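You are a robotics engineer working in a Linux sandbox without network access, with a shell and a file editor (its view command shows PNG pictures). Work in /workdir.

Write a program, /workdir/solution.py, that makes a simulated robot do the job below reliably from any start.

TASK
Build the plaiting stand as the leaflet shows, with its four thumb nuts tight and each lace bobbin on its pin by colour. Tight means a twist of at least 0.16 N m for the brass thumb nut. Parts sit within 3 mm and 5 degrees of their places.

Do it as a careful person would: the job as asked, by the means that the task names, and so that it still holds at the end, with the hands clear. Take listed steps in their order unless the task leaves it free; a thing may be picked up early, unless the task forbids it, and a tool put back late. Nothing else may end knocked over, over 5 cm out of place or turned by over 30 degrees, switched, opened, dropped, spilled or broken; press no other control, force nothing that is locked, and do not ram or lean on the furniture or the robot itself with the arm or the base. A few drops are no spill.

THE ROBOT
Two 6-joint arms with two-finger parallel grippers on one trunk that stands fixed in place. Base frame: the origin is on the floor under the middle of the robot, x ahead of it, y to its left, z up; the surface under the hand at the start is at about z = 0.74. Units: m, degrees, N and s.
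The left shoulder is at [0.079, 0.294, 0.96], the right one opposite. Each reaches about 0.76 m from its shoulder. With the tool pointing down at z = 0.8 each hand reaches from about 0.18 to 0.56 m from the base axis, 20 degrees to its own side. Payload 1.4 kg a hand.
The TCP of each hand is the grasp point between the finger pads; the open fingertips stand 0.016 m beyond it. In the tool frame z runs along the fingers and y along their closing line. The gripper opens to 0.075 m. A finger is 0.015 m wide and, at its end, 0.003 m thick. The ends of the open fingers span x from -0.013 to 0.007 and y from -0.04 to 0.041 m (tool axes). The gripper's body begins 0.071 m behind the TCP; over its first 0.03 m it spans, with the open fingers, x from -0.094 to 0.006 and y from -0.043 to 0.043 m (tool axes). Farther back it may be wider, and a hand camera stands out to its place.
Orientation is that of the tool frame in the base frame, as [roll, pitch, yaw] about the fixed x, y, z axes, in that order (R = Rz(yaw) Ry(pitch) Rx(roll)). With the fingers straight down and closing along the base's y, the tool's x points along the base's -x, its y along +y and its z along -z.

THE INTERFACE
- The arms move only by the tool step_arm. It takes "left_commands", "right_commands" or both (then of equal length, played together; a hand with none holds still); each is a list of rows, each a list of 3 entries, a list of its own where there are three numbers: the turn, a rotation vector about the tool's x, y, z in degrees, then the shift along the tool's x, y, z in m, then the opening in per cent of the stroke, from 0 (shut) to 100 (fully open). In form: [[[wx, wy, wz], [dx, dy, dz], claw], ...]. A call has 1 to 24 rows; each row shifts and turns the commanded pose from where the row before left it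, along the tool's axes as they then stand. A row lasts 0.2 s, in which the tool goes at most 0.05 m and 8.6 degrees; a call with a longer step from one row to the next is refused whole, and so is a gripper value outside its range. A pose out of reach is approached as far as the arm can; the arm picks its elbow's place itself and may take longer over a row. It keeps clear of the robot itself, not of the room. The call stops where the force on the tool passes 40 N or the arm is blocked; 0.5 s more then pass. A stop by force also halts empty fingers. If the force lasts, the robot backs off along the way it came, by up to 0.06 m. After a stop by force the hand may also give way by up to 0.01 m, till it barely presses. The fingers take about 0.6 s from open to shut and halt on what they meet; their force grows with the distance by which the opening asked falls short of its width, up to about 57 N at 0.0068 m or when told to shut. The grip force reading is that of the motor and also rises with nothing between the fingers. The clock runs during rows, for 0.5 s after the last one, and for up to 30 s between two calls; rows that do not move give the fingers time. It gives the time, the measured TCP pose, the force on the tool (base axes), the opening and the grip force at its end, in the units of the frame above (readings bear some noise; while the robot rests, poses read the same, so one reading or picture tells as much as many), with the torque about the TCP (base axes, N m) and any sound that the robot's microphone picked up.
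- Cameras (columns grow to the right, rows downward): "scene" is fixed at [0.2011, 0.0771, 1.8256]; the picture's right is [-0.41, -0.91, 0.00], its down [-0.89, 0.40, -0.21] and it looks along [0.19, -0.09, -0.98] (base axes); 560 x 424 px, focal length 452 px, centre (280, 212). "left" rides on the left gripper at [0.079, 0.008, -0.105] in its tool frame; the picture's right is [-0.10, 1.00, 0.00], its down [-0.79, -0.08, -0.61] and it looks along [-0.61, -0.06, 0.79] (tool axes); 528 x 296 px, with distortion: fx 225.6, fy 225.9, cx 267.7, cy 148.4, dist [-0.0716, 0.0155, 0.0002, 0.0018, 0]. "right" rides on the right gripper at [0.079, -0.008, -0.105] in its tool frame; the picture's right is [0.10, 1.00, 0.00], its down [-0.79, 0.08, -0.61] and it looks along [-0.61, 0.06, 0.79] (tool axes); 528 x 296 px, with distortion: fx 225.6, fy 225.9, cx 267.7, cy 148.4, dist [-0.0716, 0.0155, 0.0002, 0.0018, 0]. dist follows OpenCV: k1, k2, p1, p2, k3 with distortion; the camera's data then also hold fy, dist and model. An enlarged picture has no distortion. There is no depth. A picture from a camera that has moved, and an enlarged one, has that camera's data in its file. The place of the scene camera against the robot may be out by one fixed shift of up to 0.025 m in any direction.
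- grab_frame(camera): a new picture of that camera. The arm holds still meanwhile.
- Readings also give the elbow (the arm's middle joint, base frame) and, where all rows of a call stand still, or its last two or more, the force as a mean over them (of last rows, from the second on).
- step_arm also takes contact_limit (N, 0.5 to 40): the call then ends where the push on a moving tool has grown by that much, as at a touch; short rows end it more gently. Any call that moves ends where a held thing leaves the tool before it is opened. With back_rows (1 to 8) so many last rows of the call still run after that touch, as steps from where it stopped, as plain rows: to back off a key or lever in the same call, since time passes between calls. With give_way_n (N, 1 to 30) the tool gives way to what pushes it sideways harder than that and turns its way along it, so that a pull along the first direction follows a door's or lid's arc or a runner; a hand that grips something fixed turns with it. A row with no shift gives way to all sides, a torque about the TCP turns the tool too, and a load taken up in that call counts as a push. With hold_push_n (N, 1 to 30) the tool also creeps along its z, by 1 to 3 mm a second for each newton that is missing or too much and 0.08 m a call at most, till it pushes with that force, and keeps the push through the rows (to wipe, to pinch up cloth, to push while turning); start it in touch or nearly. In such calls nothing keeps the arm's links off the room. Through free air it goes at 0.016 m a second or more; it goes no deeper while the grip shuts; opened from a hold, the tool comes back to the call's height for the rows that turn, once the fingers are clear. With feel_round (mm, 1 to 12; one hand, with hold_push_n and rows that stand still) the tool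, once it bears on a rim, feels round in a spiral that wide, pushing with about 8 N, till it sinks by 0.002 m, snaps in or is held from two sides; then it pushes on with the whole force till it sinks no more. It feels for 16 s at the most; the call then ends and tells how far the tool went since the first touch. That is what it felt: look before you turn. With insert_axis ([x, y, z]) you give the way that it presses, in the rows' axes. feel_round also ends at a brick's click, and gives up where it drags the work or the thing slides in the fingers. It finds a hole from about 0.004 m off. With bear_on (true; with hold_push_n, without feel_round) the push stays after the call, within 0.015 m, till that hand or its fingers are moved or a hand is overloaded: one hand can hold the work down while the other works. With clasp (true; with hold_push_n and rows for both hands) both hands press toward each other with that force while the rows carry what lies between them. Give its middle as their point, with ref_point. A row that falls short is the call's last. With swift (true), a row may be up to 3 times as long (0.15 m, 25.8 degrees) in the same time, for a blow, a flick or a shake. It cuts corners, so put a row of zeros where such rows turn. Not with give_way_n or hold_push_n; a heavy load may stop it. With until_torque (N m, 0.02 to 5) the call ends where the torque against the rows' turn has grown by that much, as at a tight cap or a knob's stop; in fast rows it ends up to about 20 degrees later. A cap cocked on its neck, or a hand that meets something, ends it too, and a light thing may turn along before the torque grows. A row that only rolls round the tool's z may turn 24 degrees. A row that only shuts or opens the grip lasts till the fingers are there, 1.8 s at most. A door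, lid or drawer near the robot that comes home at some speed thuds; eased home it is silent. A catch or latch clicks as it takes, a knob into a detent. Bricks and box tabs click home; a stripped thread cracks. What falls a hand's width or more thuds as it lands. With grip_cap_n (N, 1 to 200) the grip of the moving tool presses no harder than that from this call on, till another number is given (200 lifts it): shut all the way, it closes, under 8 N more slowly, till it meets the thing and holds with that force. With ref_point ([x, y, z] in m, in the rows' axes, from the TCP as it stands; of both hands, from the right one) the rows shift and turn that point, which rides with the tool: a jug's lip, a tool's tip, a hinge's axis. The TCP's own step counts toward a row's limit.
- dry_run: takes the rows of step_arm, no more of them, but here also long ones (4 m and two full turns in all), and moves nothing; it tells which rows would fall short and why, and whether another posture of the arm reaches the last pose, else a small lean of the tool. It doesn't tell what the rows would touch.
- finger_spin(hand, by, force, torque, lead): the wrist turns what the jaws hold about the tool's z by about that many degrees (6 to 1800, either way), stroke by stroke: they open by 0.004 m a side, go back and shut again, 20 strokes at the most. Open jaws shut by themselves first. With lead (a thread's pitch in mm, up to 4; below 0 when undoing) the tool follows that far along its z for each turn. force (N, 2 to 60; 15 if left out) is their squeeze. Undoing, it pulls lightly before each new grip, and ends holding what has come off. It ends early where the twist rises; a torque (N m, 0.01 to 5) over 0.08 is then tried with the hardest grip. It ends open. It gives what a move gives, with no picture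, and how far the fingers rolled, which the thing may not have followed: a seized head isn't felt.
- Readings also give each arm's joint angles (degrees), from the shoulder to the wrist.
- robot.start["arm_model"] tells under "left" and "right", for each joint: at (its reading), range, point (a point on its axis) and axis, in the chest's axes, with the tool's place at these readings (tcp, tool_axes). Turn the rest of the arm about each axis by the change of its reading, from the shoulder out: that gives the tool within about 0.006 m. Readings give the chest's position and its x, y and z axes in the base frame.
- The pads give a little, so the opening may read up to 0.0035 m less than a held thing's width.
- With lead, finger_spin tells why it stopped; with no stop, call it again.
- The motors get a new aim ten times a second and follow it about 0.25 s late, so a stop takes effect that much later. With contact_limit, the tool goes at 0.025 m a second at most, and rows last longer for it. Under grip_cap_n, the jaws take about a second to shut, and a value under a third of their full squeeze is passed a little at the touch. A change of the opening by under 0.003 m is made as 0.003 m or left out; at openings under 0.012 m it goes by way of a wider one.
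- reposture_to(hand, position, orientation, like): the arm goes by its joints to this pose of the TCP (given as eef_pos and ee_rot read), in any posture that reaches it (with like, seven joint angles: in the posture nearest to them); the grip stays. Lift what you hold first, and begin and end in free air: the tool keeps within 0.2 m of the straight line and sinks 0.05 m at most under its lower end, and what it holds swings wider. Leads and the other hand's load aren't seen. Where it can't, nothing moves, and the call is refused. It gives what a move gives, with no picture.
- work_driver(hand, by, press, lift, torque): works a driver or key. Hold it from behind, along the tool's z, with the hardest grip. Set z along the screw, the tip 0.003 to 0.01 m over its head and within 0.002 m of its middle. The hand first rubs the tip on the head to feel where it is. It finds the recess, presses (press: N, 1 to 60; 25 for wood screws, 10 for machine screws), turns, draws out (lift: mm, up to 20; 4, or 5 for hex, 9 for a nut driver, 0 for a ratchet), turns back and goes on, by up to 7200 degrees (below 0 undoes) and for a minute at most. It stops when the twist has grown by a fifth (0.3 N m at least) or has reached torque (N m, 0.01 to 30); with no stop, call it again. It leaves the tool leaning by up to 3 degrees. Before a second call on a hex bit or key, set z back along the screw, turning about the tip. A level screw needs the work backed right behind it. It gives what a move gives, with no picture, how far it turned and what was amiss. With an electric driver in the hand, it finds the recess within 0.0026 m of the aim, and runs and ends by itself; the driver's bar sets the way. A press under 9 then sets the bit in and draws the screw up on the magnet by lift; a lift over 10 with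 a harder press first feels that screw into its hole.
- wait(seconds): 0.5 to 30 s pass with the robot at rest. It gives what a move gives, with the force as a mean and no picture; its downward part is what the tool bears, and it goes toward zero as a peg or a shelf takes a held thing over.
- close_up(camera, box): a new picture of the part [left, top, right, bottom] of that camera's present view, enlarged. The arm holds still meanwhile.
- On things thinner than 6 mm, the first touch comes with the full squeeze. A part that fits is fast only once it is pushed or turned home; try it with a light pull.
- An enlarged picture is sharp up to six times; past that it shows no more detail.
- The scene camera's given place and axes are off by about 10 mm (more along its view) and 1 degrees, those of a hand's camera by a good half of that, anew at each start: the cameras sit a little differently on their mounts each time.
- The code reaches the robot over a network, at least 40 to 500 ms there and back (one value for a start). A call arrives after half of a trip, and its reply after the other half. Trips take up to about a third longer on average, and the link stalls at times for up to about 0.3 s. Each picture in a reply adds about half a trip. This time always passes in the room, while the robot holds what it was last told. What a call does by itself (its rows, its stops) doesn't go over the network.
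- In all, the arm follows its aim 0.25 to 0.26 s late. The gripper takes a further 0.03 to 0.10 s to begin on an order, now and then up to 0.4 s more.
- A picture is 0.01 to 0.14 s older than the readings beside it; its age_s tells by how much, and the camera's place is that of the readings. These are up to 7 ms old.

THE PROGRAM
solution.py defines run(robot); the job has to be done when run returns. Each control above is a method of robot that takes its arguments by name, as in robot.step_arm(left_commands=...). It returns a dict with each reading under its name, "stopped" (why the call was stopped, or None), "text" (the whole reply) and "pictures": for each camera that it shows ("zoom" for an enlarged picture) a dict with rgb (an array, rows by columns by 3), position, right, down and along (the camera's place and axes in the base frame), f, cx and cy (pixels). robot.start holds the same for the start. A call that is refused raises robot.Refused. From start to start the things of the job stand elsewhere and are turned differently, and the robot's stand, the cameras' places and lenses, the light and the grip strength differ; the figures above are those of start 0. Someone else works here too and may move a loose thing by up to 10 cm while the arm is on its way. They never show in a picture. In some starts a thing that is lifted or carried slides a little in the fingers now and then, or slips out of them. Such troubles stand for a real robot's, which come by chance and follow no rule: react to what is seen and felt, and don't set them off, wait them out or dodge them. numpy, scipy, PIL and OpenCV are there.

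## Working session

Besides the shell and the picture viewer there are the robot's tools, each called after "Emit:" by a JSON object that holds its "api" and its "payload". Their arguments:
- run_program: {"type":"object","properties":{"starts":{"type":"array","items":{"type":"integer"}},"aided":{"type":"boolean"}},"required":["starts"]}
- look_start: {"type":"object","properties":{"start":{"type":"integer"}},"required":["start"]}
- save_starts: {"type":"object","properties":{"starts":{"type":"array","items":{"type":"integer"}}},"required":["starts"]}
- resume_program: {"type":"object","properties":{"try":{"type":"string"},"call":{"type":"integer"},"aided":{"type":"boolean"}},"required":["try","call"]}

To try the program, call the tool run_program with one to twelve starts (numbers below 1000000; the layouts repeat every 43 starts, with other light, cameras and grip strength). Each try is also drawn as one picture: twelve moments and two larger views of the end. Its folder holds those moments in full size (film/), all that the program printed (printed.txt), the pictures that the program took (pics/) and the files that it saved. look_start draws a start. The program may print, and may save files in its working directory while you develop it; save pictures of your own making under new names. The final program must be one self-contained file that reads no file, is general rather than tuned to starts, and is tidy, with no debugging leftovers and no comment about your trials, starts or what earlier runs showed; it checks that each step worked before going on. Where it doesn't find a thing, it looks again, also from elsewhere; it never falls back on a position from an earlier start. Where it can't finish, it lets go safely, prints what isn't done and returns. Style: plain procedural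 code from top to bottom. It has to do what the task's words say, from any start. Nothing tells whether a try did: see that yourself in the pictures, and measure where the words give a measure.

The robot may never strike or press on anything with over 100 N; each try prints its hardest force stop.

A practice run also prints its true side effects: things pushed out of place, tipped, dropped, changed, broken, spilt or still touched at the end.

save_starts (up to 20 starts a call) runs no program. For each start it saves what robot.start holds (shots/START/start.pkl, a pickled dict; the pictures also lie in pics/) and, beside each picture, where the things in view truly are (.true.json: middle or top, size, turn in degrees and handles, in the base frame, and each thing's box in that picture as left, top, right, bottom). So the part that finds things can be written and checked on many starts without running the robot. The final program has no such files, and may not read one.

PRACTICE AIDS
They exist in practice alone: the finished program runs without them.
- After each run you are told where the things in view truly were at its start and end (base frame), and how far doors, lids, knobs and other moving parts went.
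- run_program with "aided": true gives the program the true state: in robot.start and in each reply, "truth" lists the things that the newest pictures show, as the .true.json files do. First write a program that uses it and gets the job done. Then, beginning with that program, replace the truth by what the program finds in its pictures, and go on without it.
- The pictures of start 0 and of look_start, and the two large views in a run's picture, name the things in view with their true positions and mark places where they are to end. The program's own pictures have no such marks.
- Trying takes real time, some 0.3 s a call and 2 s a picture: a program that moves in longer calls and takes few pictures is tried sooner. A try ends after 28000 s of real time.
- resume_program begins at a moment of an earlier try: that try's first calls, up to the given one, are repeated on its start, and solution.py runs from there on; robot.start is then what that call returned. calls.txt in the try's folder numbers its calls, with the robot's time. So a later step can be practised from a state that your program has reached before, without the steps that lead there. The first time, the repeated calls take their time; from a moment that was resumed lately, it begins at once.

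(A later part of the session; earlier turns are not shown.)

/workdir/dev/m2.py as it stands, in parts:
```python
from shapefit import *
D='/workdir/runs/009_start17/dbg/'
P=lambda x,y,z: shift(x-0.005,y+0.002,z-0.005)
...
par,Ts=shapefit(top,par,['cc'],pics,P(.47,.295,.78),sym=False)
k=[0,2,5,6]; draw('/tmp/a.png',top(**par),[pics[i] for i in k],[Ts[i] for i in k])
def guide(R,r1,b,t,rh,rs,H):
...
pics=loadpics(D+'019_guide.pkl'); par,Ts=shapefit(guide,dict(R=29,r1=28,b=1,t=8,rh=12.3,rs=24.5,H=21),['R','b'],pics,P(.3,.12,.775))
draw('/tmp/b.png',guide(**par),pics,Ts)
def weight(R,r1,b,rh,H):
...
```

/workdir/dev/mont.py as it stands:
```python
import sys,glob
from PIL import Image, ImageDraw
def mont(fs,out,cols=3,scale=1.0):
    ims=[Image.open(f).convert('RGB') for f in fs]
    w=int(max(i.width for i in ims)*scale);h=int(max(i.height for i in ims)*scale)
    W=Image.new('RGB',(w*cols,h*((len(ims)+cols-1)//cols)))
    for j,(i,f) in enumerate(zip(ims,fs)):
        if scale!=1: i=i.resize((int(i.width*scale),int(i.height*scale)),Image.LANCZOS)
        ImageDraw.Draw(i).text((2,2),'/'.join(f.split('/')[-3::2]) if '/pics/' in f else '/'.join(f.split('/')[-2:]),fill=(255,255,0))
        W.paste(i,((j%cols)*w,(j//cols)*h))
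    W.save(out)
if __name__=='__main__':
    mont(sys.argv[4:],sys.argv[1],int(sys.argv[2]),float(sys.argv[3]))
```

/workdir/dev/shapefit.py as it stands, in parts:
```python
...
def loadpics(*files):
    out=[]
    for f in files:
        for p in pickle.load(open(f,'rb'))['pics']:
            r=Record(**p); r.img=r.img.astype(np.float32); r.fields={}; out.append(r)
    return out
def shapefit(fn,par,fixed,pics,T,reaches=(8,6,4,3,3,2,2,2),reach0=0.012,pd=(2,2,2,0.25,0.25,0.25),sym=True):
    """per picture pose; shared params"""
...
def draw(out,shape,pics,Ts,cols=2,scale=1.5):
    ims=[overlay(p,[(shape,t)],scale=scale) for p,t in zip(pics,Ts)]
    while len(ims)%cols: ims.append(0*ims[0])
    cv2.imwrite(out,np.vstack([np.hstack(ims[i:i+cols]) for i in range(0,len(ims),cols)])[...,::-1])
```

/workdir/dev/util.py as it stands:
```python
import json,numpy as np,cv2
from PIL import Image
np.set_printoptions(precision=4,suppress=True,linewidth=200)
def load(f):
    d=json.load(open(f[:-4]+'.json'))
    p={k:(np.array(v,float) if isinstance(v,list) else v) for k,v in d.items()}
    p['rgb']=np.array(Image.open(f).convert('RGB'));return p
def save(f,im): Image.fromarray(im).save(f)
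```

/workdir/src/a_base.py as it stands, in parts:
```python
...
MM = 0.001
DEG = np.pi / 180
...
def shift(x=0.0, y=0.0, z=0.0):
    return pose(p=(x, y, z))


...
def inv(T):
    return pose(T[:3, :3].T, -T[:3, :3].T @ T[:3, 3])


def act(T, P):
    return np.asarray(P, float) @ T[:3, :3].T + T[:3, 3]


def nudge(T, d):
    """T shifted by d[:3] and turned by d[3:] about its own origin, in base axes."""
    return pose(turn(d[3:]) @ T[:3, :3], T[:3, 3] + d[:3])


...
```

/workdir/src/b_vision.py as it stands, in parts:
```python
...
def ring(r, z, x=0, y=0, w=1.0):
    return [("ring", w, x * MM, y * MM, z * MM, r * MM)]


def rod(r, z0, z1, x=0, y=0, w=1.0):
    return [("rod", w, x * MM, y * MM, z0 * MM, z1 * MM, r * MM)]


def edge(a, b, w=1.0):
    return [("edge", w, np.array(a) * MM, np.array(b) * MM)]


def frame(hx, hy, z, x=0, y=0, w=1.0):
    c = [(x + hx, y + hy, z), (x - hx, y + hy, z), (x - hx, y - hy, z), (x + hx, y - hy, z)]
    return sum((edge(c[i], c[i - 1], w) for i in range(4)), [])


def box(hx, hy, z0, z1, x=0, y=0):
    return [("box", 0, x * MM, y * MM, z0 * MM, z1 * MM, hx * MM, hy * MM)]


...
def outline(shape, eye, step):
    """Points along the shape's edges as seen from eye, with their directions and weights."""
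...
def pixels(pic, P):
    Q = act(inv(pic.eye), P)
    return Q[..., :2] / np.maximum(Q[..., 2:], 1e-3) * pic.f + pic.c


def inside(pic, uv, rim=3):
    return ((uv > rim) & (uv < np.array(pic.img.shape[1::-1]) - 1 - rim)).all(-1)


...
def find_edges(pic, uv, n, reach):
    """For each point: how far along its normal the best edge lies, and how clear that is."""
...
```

View /tmp/e.png

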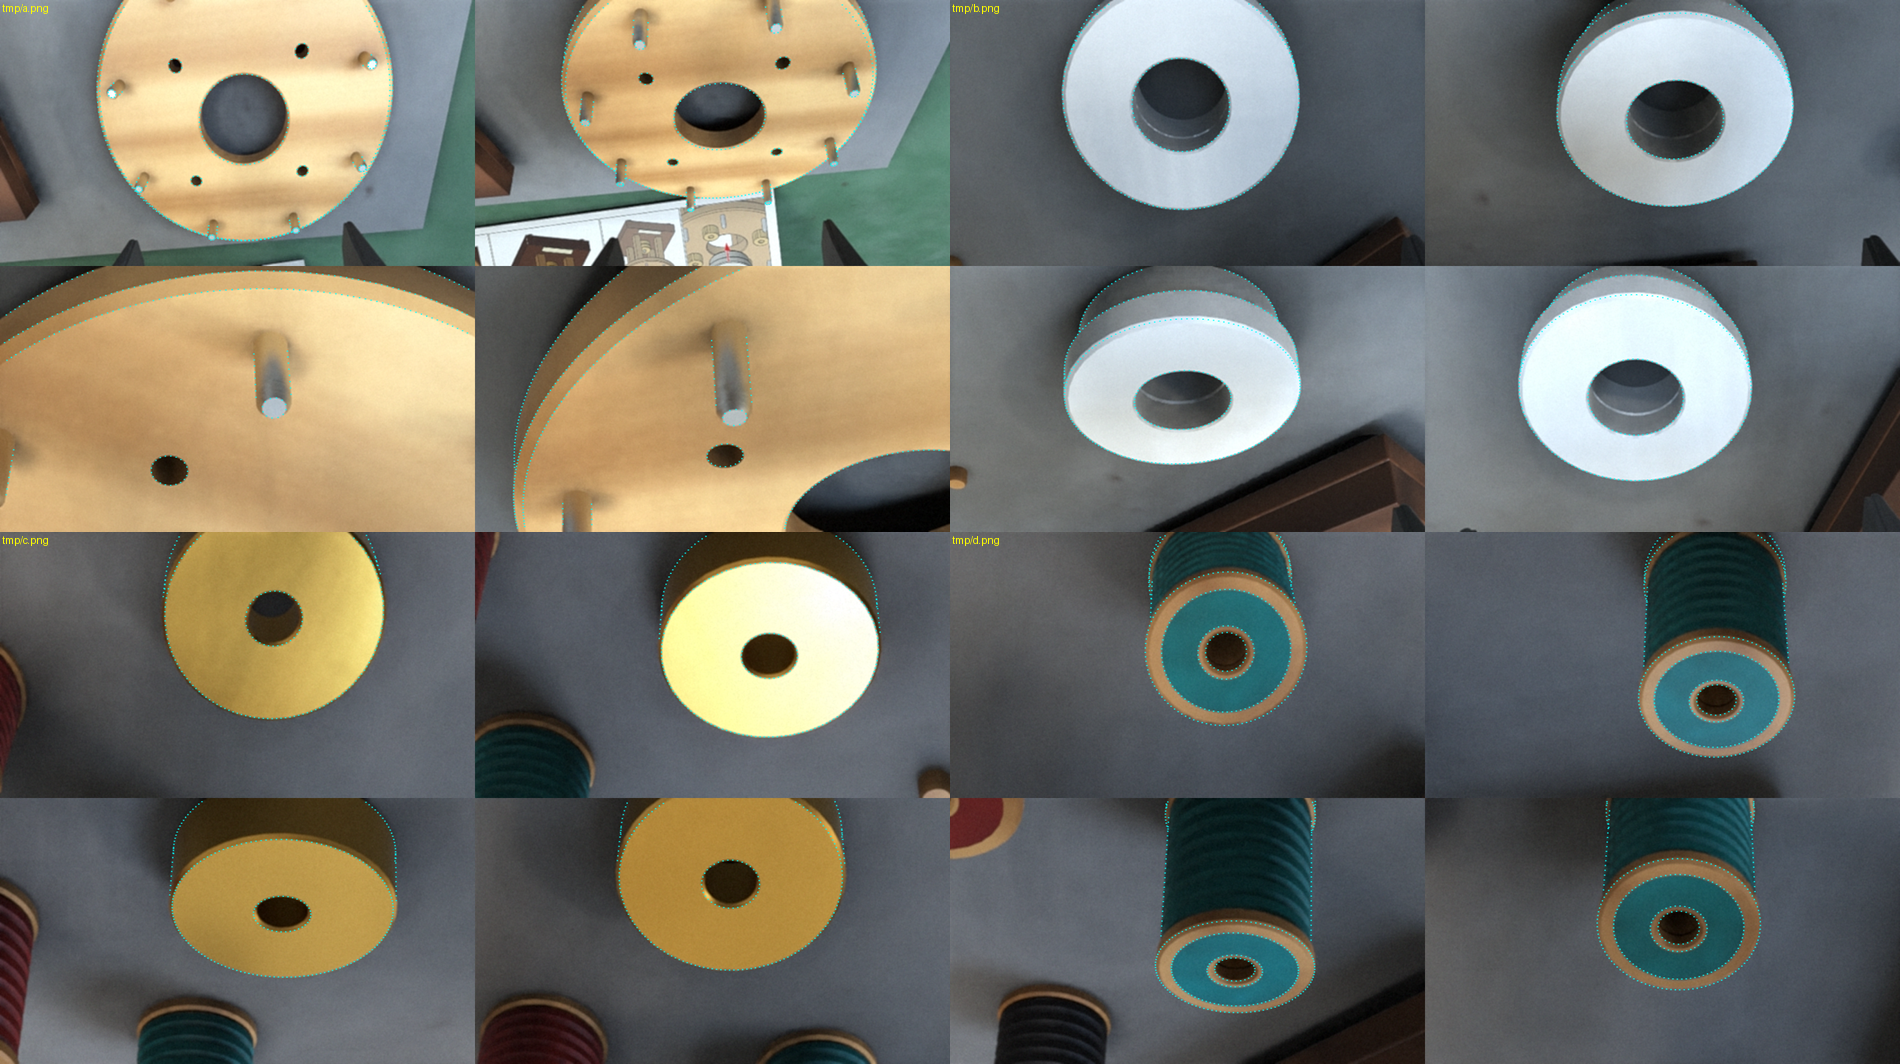

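```bash
cd /workdir/dev; cat > m3.py <<'E'
from shapefit import *
D='/workdir/runs/009_start17/dbg/'
P=lambda x,y,z: shift(x-0.006,y+0.002,z-0.006)
def leg1(h,L,sr,sz,tr,y=0):
    s=frame(h-.3,h-.3,0,0,y)+box(h,h,-L,0,0,y)+frame(h,h,-L,0,y)+rod(sr,0,sz-1.2,0,y)+ring(tr,sz,0,y)+rod(tr,0,sz,0,y,w=0)
    for a,b in itertools.product((h-.2,-h+.2),(h-.2,-h+.2)): s+=edge((a,b+y,0),(a,b+y,-L))
    return s
def legs(h,L,sr,sz,tr,sp,rx_,ry_,rt,ry0):
    return sum((leg1(h,L,sr,sz,tr,y) for y in (sp,0,-sp,-2*sp)),[])+frame(rx_,ry_,-L,0,ry0)+box(rx_,ry_,-L-rt,-L,0,ry0)+frame(rx_,ry_,-L-rt,0,ry0)
pics=loadpics(D+'023_stud.pkl',D+'024_leg.pkl')
par=dict(h=9,L=100,sr=3,sz=25,tr=2,sp=52,rx_=15,ry_=100,rt=13,ry0=-26)
par,Ts=shapefit(legs,par,['sp'],pics,P(.53,-.132,.867),sym=False,reaches=(14,12,10,8,6,4,3,3,2,2,2))
draw('/tmp/a.png',legs(**par),pics,Ts,3,1.2)
def nut(R,r1,rh,H):
    return ring(r1,0)+rod(R,-H,-.7)+rod(r1,-H,0,w=0)+ring(rh,0)+ring(R,-H)
pics=loadpics(D+'020_nut.pkl')
cv2.imwrite('/tmp/b.png',cv2.resize(pics[0].img[80:200,190:430].astype(np.uint8),None,fx=5,fy=5,interpolation=cv2.INTER_CUBIC)[...,::-1])
E
python3 m3.py | sed 's/np.float64//g'
```

```text
{'h': (9.09), 'L': (98.77), 'sr': (2.89), 'sz': (23.41), 'tr': (2.05), 'sp': 52, 'rx_': (16.14), 'ry_': (102.54), 'rt': (14.07), 'ry0': (-26.13)} [0.78, 0.75, 0.8, 0.77, 0.82]
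mean [ 0.5265 -0.1298  0.8615] -0.76 spread mm [4.7 2.5 2.8]
```

View /tmp/a.png

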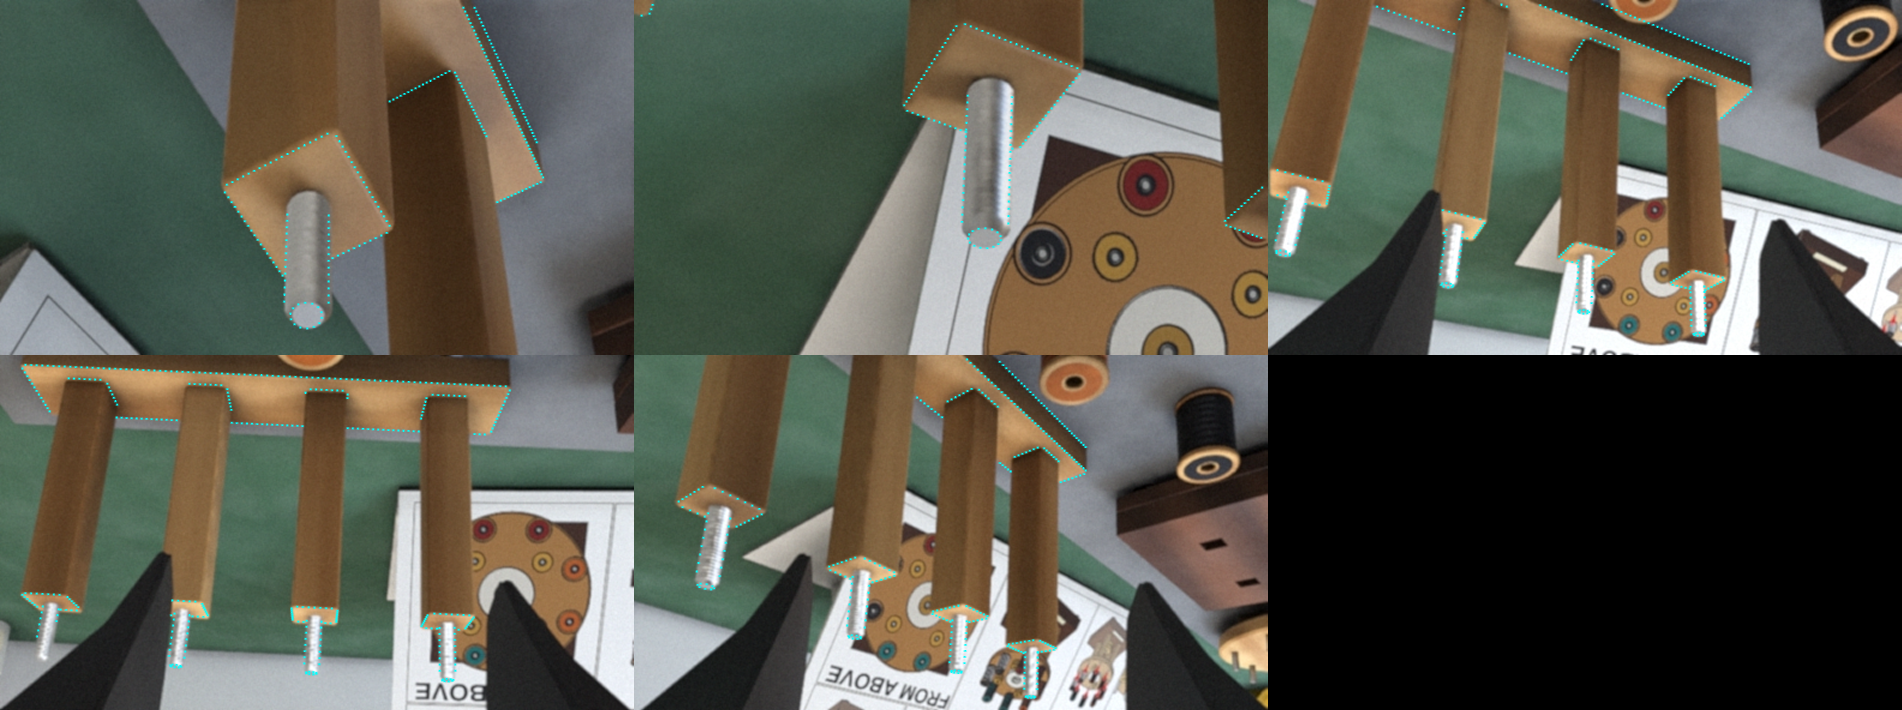

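View /tmp/b.png

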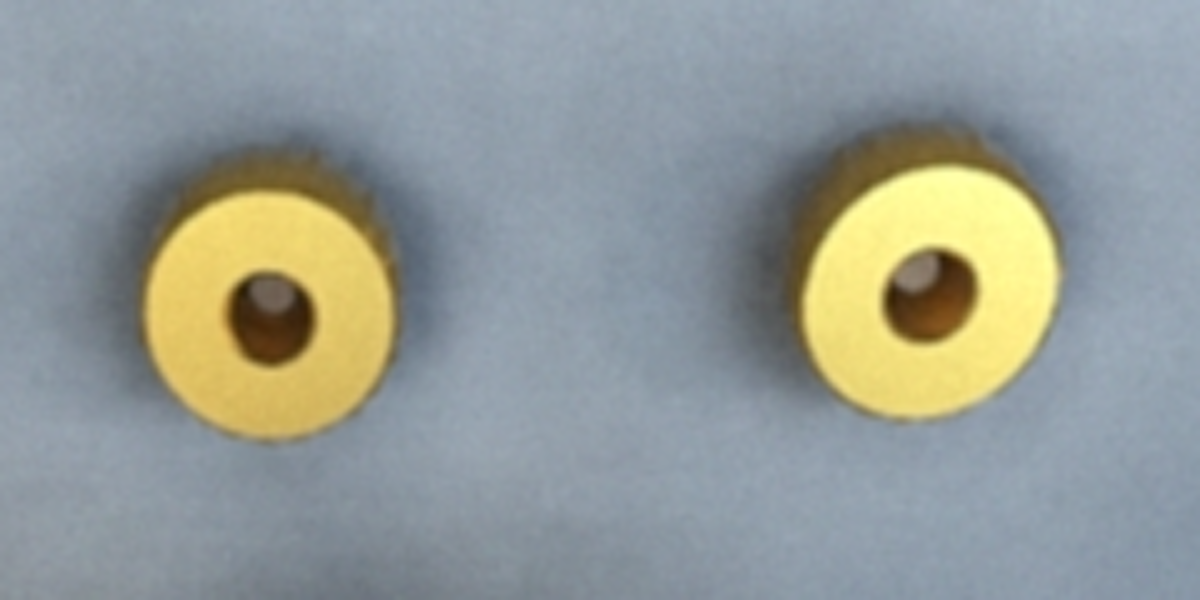

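```bash
cd /workdir/dev; cat > m4.py <<'E'
from shapefit import *
D='/workdir/runs/009_start17/dbg/'
pics=loadpics(D+'026_fingers.pkl',D+'028_side.pkl',D+'029_side.pkl',D+'030_side.pkl')
g=lambda im,s:cv2.resize((255*(im/255)**0.45).astype(np.uint8),None,fx=s,fy=s,interpolation=cv2.INTER_CUBIC)[...,::-1]
a=g(pics[1].img,2); b=g(pics[0].img[110:296,130:394],4)[:592]
c=g(pics[2].img[50:198,220:484],4); d=g(pics[3].img[50:198,180:444],4)
cv2.imwrite('/tmp/a.png',np.vstack([np.hstack([a,b]),np.hstack([c,d])]))
E
python3 m4.py
```

```text
(no output)
```

View /tmp/a.png

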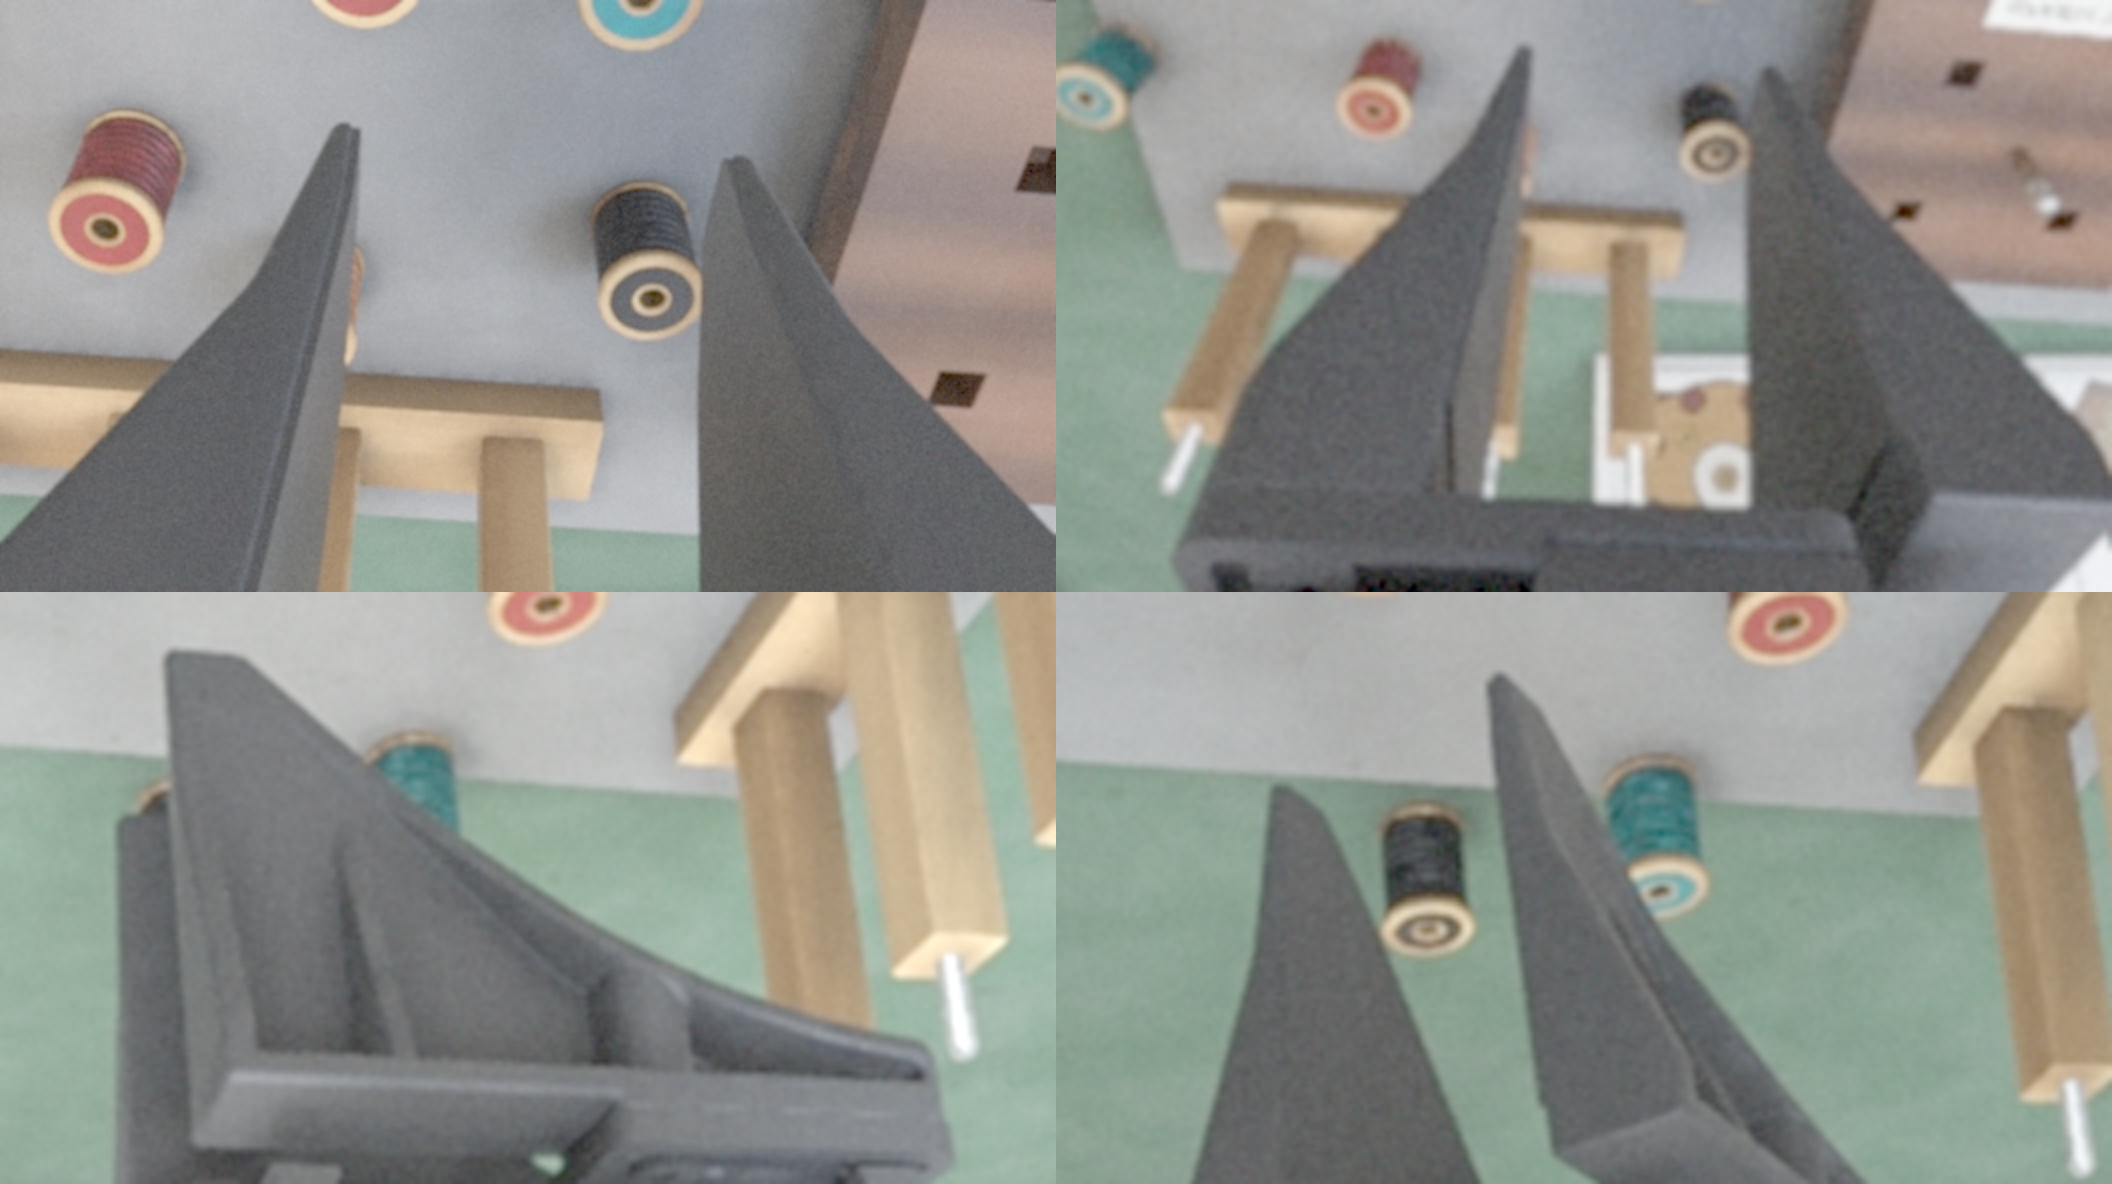

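```bash
cd /workdir/dev; cat > m4.py <<'E'
from shapefit import *
D='/workdir/runs/009_start17/dbg/'
pics=loadpics(*[D+f for f in ('025_fingers.pkl','026_fingers.pkl','027_fingers.pkl','028_side.pkl','029_side.pkl','030_side.pkl')])
gaps=[]
for p in pics:
    pl=p.hands[1][0][2][2]; 
    i=np.argmax(-pl[:,1]); gaps.append(2*abs(pl[i,3])/MM)
print(gaps)
def fing(g,own,t0,z1,t1,t2,x0,xa,xb,xc,xs,dg):
    s=[]
    for sd in ((1,-1) if own else (1,)):
        P=lambda x,t,z:(x,sd*(g/2+dg+t),z)
        if own:
            s+=edge(P(xs,t0,16),P(xs,t1,z1))+edge(P(xs,t1,z1),P(xs,t2,-35))+edge(P(xs,0,16),P(xs,t0,16))
        else:
            s+=edge(P(xs,0,16),P(xs,0,-45))
        s+=edge(P(xs,0,16),P(x0,0,16))+edge(P(x0,0,16),P(xa,0,0))+edge(P(xa,0,0),P(xb,0,-20))+edge(P(xb,0,-20),P(xc,0,-35))
    return s
par=dict(t0=3,z1=-5,t1=8,t2=20,x0=-6,xa=-19,xb=-37,xc=-55,xs=7,dg=0)
names=[k for k in par if k not in ('xs',)]
use=[0,1,2,3,4,5,6]
for p in pics: p.img=255*(p.img/255)**0.6
corr=[np.zeros(6),np.zeros(6)]
def TT(i,c=None):
    c=corr if c is None else c
    return pics[i].hands[1][1]@nudge(np.eye(4),c[i>=6]*np.repeat([MM,DEG],3))
def pts(i,par,c):
    T=TT(i,c); eye=act(inv(T),pics[i].eye[:3,3])
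    P,Dd,W=outline(fing(gaps[i],i<6,**par),eye,0.0007); return pixels(pics[i],act(T,P)),pixels(pics[i],act(T,P+1e-4*Dd))
def drawall(out):
    ims=[]
    for i in (0,1,3,5,2,6):
        im=cv2.resize(pics[i].img.astype(np.uint8),None,fx=1.5,fy=1.5)
        for u,v in pts(i,par,corr)[0]: cv2.circle(im,(int(((u+.5)*1.5-.5)*16),int(((v+.5)*1.5-.5)*16)),6,(0,255,255),-1,cv2.LINE_AA,4)
        ims.append(im)
    cv2.imwrite(out,np.vstack([np.hstack(ims[i:i+2]) for i in (0,2,4)])[...,::-1])
for reach in (25,20,15,12,10,8,6,4,3,3,2,2):
    n=len(names);N=n+12;H=np.diag(np.r_[np.full(n,.1 if reach<10 else 3),np.tile([.03,.03,.03,3,3,3],2)]);b=np.zeros(N); b[n:]=-np.diag(H)[n:]*np.r_[corr[0],corr[1]]
    for i in use:
        uv,u2=pts(i,par,corr); t=u2-uv; nn=np.column_stack([-t[:,1],t[:,0]]); nn/=np.linalg.norm(nn,axis=1)[:,None]
        J=np.zeros((len(uv),N))
        for j,k in enumerate(names):
            v=pts(i,{**par,k:par[k]+1e-6},corr)[0]
            if len(v)==len(uv): J[:,j]=((v-uv)*nn).sum(1)/1e-6
        for j in range(12):
            c=np.r_[corr[0],corr[1]].copy(); c[j]+=1e-4; J[:,n+j]=((pts(i,par,[c[:6],c[6:]])[0]-uv)*nn).sum(1)/1e-4
        ok=inside(pics[i],uv); r=max(2,reach*(1 if i in(1,3,5) else .5)); off,cl=find_edges(pics[i],uv[ok],nn[ok],r); J=J[ok]; s=max(r/2,1)
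        w=cl/(1+(off/s)**2)**2/s**2; H+=J.T@(J*w[:,None]); b+=J.T@(w*off)
    d=np.linalg.solve(H,b)
    for j,k in enumerate(names): par[k]+=d[j]
    corr=[corr[0]+d[n:n+6],corr[1]+d[n+6:]]
print({k:round(float(v),2) for k,v in par.items()},corr)
drawall('/tmp/a.png')
E
python3 m4.py
```

```text
[np.float64(75.0), np.float64(75.0), np.float64(38.0), np.float64(38.0), np.float64(20.0), np.float64(20.0), np.float64(38.0), np.float64(38.0), np.float64(38.0)]
{'t0': 2.37, 'z1': -12.67, 't1': 7.06, 't2': 15.97, 'x0': -4.79, 'xa': -19.89, 'xb': -30.61, 'xc': -51.72, 'xs': 7.0, 'dg': 0.45} [array([-1.0613,  1.4724,  3.4051,  0.3624, -1.7034,  0.1068]), array([-2.295 ,  6.6299, -5.9845,  0.5058, -0.1934, -1.1132])]
```

View /tmp/a.png

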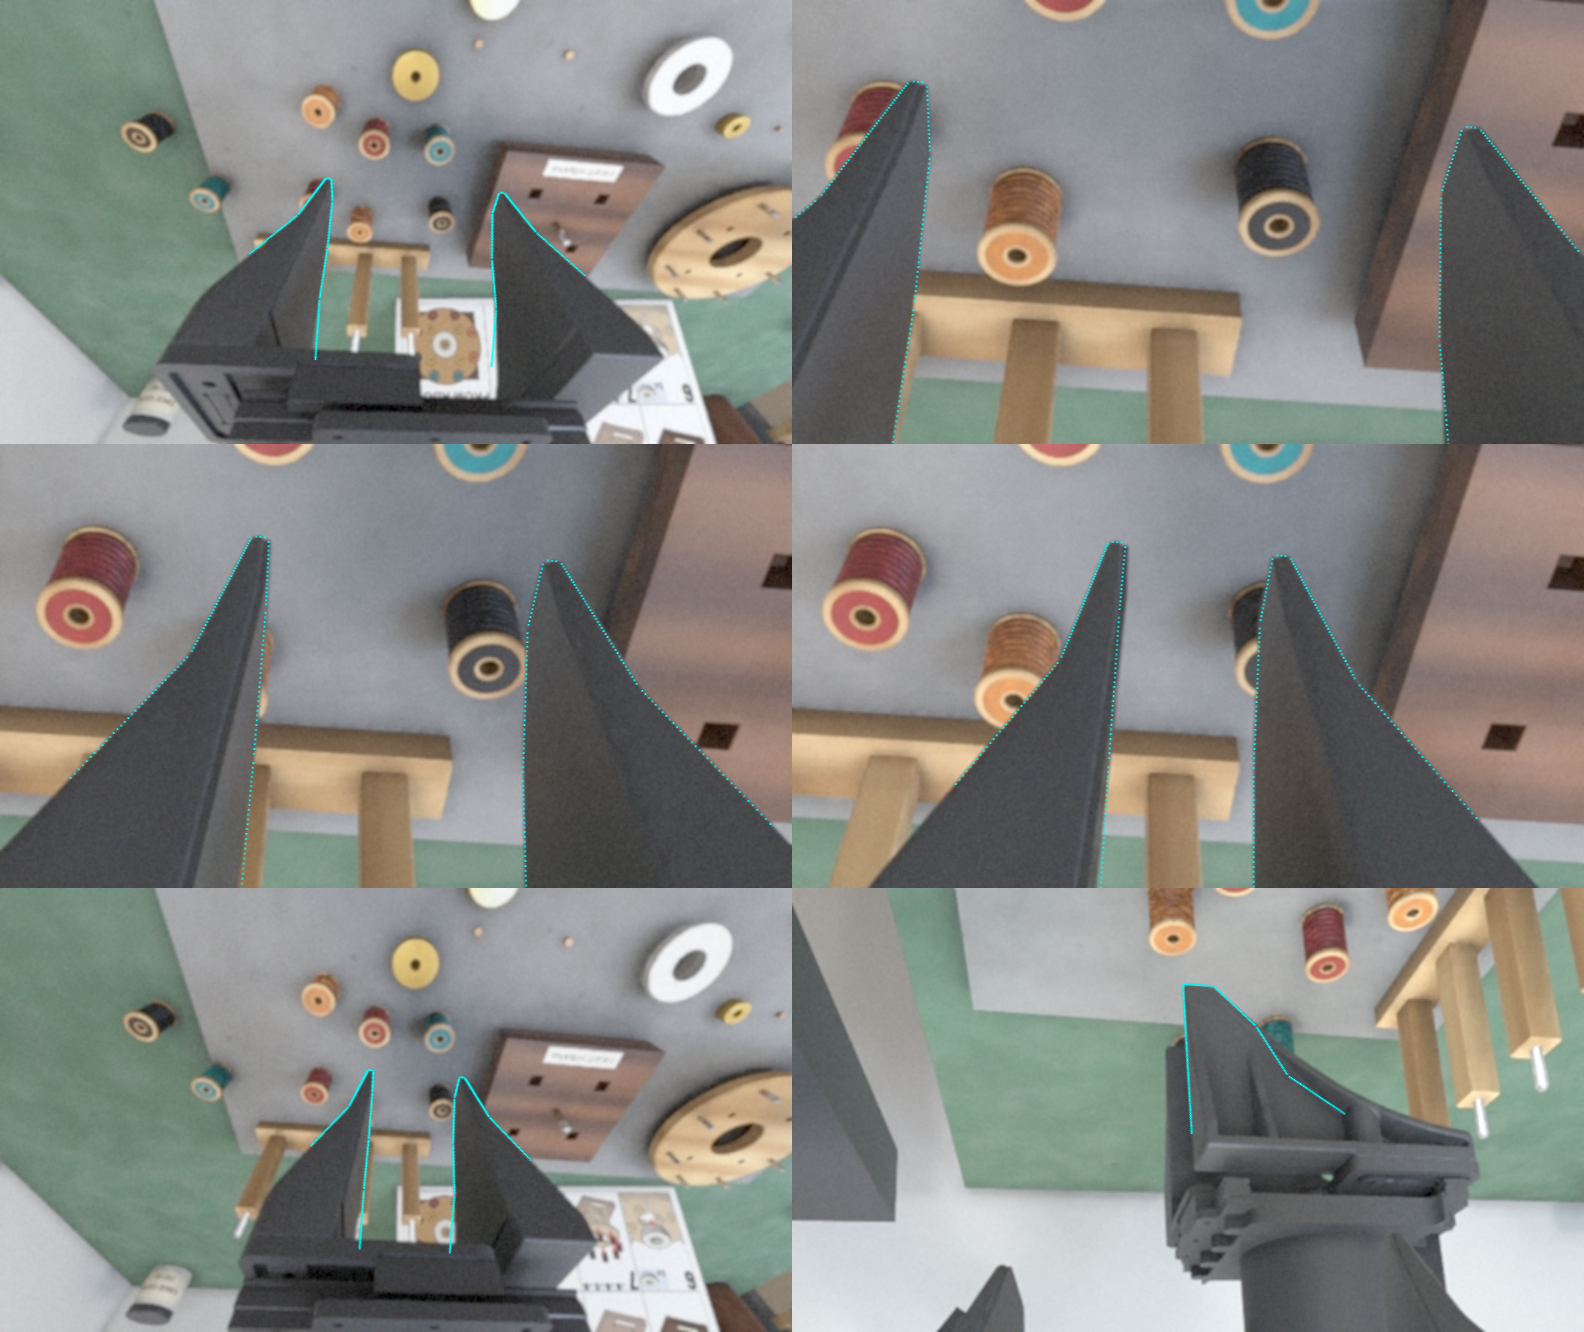

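```bash
cd /workdir/dev; sed -i 's/xb=-37,xc=-55/xb=-40,xc=-62/; s/np.tile(\[.03,.03,.03,3,3,3\],2)/np.tile([.03,.03,.03,300,300,300],2)/; s/for reach in (25,20,15,12,10,8,6,4,3,3,2,2)/corr=[np.array([-1.5,1.4,3.6,0,0,0]),np.array([-2,6,-6,0,0,0.])]\nfor reach in (10,8,8,6,6,4,3,3,2,2)/; s/z1=-5,t1=8,t2=20,x0=-6/z1=-12,t1=7,t2=16,x0=-5/' m4.py; python3 m4.py
```

```text
[np.float64(75.0), np.float64(75.0), np.float64(38.0), np.float64(38.0), np.float64(20.0), np.float64(20.0), np.float64(38.0), np.float64(38.0), np.float64(38.0)]
{'t0': 2.18, 'z1': -11.57, 't1': 7.17, 't2': 16.88, 'x0': -6.22, 'xa': -20.09, 'xb': -31.11, 'xc': -61.36, 'xs': 7.0, 'dg': 0.43} [array([-0.8833,  1.4619,  2.5602,  0.2338, -0.0691,  0.0193]), array([-2.6226,  3.26  , -3.3315,  0.0054, -0.0036, -0.0121])]
```

```bash
cd /workdir; python3 - <<'E'
import json,glob,numpy as np
for s in range(20):
    seen={}
    for f in glob.glob(f'shots/{s}/pics/*.true.json'):
        d=json.load(open(f))
        for t in (d if isinstance(d,list) else d.get('things',d)): seen[(t['name'],tuple(t['centre']))]=t
    g=lambda n:[(t['centre'][0],t['centre'][1]) for t in seen.values() if n in t['name']]
    ft=[t for t in seen.values() if 'foot' in t['name']][0]
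    f=np.array(ft['centre'][:2]); 
    rl=np.hypot(*(f-[.06,.3])); rr=np.hypot(*(f-[.06,-.3]))
    print(s,f,ft['yaw'],'rL %.3f rR %.3f'%(rl,rr),'leg',sorted(g('leg'))[-1],'top',g('top'),[(t['name'][:14],t['centre'],t['tilt']) for t in seen.values() if t['tilt']>2])
E
```

```text
0 [0.445 0.165] -90.0 rL 0.408 rR 0.604 leg (0.53, 0.02) top [(0.47, 0.395)] []
1 [0.503 0.115] -90.0 rL 0.480 rR 0.607 leg (0.589, -0.029) top [(0.527, 0.346)] []
2 [0.445 0.165] -90.0 rL 0.408 rR 0.604 leg (0.53, 0.02) top [(0.47, 0.395)] [('brass counterw', [0.229, -0.062, 0.757], 46)]
3 [0.382 0.074] 77.0 rL 0.393 rR 0.494 leg (0.482, -0.245) top [(0.414, 0.285)] [('teal lace bobb', [0.416, -0.349, 0.752], 90)]
4 [0.486 0.088] -179.0 rL 0.476 rR 0.576 leg (0.572, -0.086) top [(0.523, 0.291)] []
5 [0.454 0.165] -90.0 rL 0.416 rR 0.609 leg (0.539, 0.02) top [(0.479, 0.395)] []
6 [0.47  0.164] -4.0 rL 0.432 rR 0.619 leg (0.584, 0.018) top [(0.53, 0.394)] [('black lace bob', [0.545, -0.221, 0.752], 90)]
7 [0.545 0.015] -90.0 rL 0.563 rR 0.578 leg (0.63, -0.13) top [(0.57, 0.245)] []
8 [0.495 0.115] -90.0 rL 0.473 rR 0.601 leg (0.58, -0.03) top [(0.52, 0.345)] []
9 [0.395 0.015] -90.0 rL 0.440 rR 0.460 leg (0.48, -0.13) top [(0.42, 0.245)] []
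10 [0.395 0.115] -90.0 rL 0.383 rR 0.533 leg (0.48, -0.03) top [(0.42, 0.345)] []
11 [ 0.395 -0.035] -90.0 rL 0.474 rR 0.427 leg (0.48, -0.18) top [(0.42, 0.195)] [('teal lace bobb', [0.434, -0.431, 0.752], 90)]
12 [0.503 0.058] -7.0 rL 0.505 rR 0.570 leg (0.58, -0.13) top [(0.52, 0.245)] []
13 [0.395 0.015] -90.0 rL 0.440 rR 0.460 leg (0.48, -0.13) top [(0.42, 0.245)] []
14 [0.384 0.102] 93.0 rL 0.380 rR 0.516 leg (0.48, -0.03) top [(0.42, 0.345)] []
15 [0.447 0.083] -171.0 rL 0.444 rR 0.544 leg (0.58, -0.08) top [(0.52, 0.295)] []
16 [0.522 0.016] -90.0 rL 0.542 rR 0.560 leg (0.607, -0.129) top [(0.546, 0.246)] []
17 [0.445 0.065] -90.0 rL 0.451 rR 0.531 leg (0.53, -0.08) top [(0.47, 0.295)] []
18 [0.545 0.065] -90.0 rL 0.539 rR 0.607 leg (0.63, -0.08) top [(0.57, 0.295)] []
19 [0.431 0.058] -90.0 rL 0.443 rR 0.516 leg (0.516, -0.087) top [(0.456, 0.288)] [('white lace gui', [0.324, 0.431, 0.76], 25), ('teal lace bobb', [0.472, -0.35, 0.752], 90)]
```

```bash
cd /workdir; head -20 runs/009_start17/calls.txt | cut -c1-160; ls runs/009_start17; grep -il "dry_run" runs/*/printed.txt runs/*/calls.txt; grep -h -i -A3 "fall short\|falls short\|reach" runs/00[2-5]*/printed.txt | head -20 | cut -c1-300; cat start0/pics/000_left.json; python3 dev/mont.py /tmp/a.png 2 1.3 start0/pics/000_scene.png shots/3/pics/000_scene.png shots/12/pics/000_scene.png shots/7/pics/000_scene.png
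```

```text
1 1.7 s step_arm
2 1.9 s close_up
3 4.2 s step_arm
4 4.4 s close_up
5 7.7 s step_arm
6 7.8 s close_up
7 9.7 s step_arm
8 9.9 s close_up
9 13.0 s step_arm
10 13.1 s close_up
11 16.1 s step_arm
12 16.2 s close_up
13 18.3 s step_arm
14 18.5 s close_up
15 21.2 s step_arm
16 21.3 s close_up
17 25.0 s step_arm
18 27.2 s step_arm
19 27.4 s close_up
20 30.1 s step_arm
calls.txt
dbg
film
film.png
pics
printed.txt
solution.py
runs/004_start1/calls.txt
{'stopped': None, 'text': 'left hand would fall short: row 1 (row 1: joint 4 at its end (1 is at the shoulder); short by 0.1 m and 0.0 degrees; no clear posture reaches the last pose from here; it does with the tool turned by [0.0, -30.0, 0.0] degrees about the base axes)', 'left hand would fall sho
{"position": [0.2592, 0.2132, 1.0888], "right": [0.1007, 0.9948, -0.01], "down": [0.7867, -0.0736, 0.613], "along": [0.6091, -0.0696, -0.7901], "f": 225.6, "cx": 267.7, "cy": 148.4, "fy": 225.9, "dist": [-0.0716, 0.0155, 0.0002, 0.0018, 0], "model": "radial", "age_s": 0.127}
```

View /tmp/a.png

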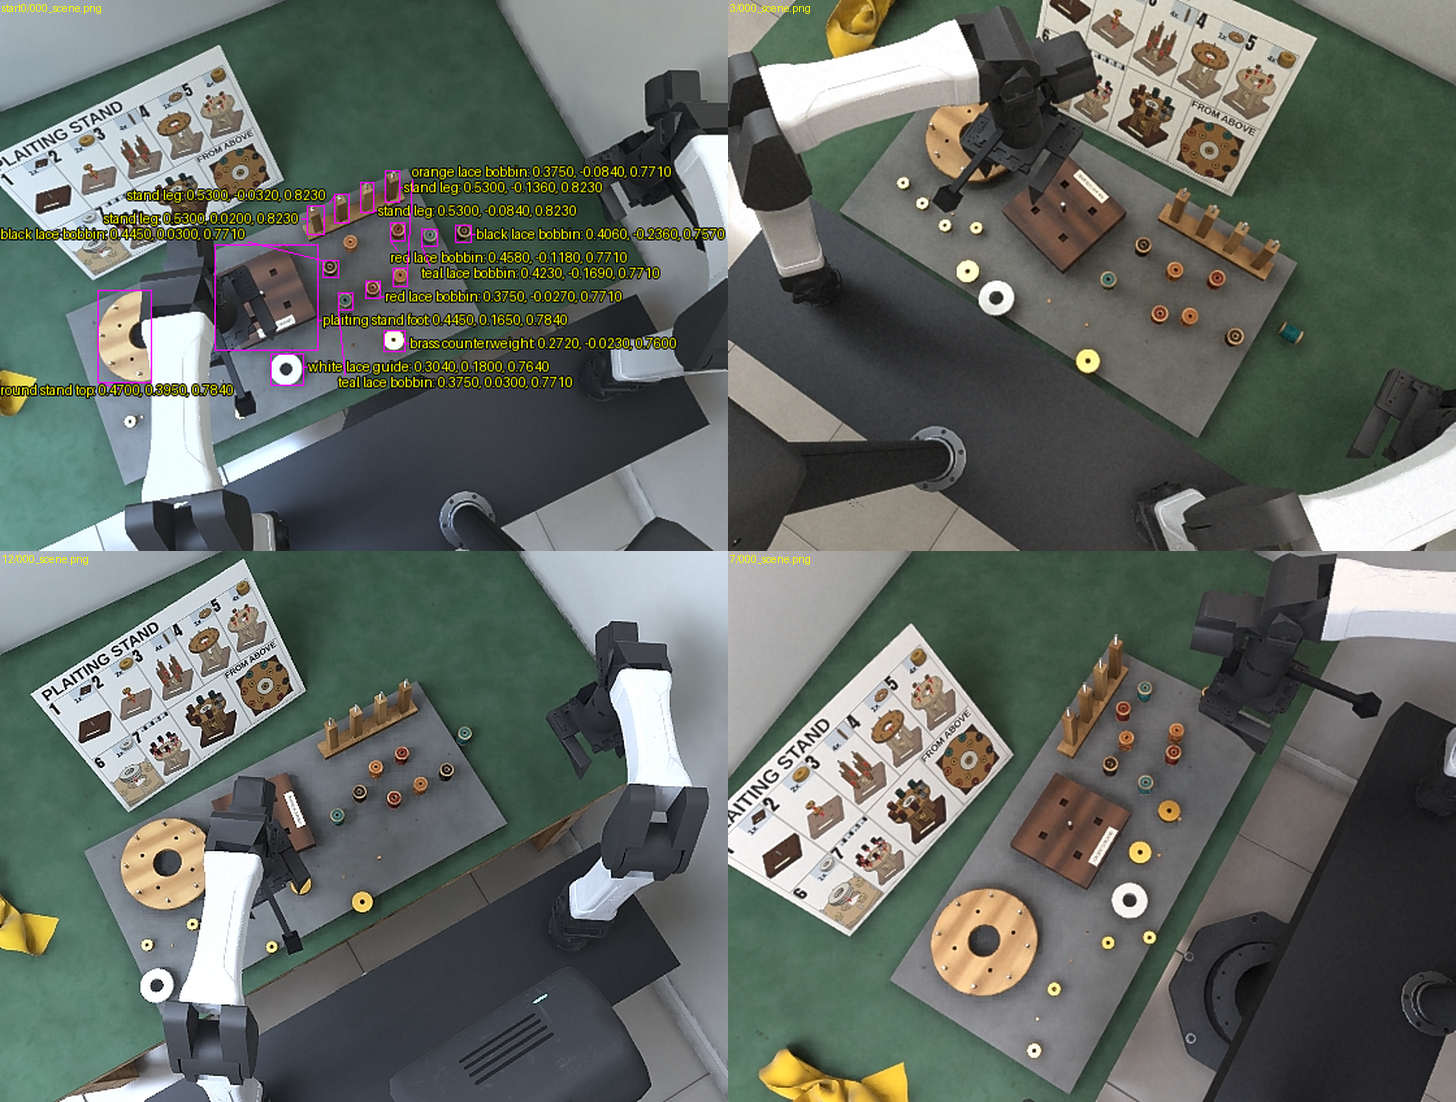

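```bash
cd /workdir/dev; cat > m5.py <<'E'
from util import *
def ray(s,u,v):
    p=load(f'/workdir/shots/{s}/pics/000_scene.png'); return p['position'],p['along']+p['right']*(u-p['cx'])/p['f']+p['down']*(v-p['cy'])/p['f']
def at(s,U,V,z):
    ox,oy={0:(0,0),3:(728,0),12:(0,551),7:(728,551)}[s]
    o,d=ray(s,(U-ox)/1.3,(V-oy)/1.3); return (o+d*(z-o[2])/d[2])
for z in (0.86,0.89,0.92):
    print(z,[at(*a,z)[:2].round(3).tolist() for a in [(3,740,166),(3,1240,480),(7,1405,703),(7,1220,1090),(12,612,822),(12,200,1060),(12,680,965),(0,340,425),(0,600,310)]])
print('leaflet bottom',[at(*a,.74)[:2].round(3).tolist() for a in [(12,128,810),(12,306,690),(7,850,935),(7,1013,755),(3,1238,195),(0,98,280),(0,283,180)]])
for z in (.8,.85,.9,.95): print('leaflet top',z,[at(*a,z)[:2].round(3).tolist() for a in [(12,32,693),(12,245,560),(7,912,625),(3,1315,38),(0,220,46)]])
print('board',[at(*a,.754)[:2].round(3).tolist() for a in [(7,891,980),(7,1070,1093),(12,85,850),(12,417,682),(12,507,825),(3,842,210),(3,1198,437),(3,1298,265)]])
print('table edge',[at(*a,.74)[:2].round(3).tolist() for a in [(7,1110,1090),(7,1240,850),(12,420,900),(12,620,785)]])
E
python3 m5.py
```

```text
0.86 [[0.161, 0.527], [0.186, -0.371], [0.146, -0.438], [0.142, 0.248], [0.174, -0.46], [0.169, 0.336], [-0.083, -0.418], [0.186, 0.126], [0.178, -0.343]]
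0.89 [[0.159, 0.503], [0.183, -0.365], [0.152, -0.415], [0.149, 0.248], [0.172, -0.446], [0.166, 0.33], [-0.08, -0.406], [0.186, 0.124], [0.179, -0.33]]
0.92 [[0.158, 0.479], [0.18, -0.358], [0.159, -0.392], [0.156, 0.248], [0.169, -0.433], [0.164, 0.324], [-0.076, -0.394], [0.187, 0.123], [0.18, -0.317]]
leaflet bottom [[0.656, 0.279], [0.71, -0.135], [0.758, 0.348], [0.699, -0.066], [0.613, -0.156], [0.615, 0.442], [0.657, 0.046]]
leaflet top 0.8 [[0.933, 0.333], [0.995, -0.153], [0.98, -0.173], [0.926, -0.121], [0.938, 0.054]]
leaflet top 0.85 [[0.9, 0.324], [0.96, -0.144], [0.947, -0.151], [0.883, -0.124], [0.903, 0.055]]
leaflet top 0.9 [[0.867, 0.315], [0.925, -0.135], [0.914, -0.129], [0.84, -0.127], [0.867, 0.056]]
leaflet top 0.95 [[0.835, 0.306], [0.89, -0.125], [0.881, -0.107], [0.797, -0.13], [0.831, 0.057]]
board [[0.651, 0.371], [0.315, 0.369], [0.618, 0.379], [0.611, -0.333], [0.275, -0.331], [0.202, 0.405], [0.214, -0.307], [0.551, -0.305]]
table edge [[0.263, 0.335], [0.26, -0.115], [0.234, -0.119], [0.238, -0.568]]
```

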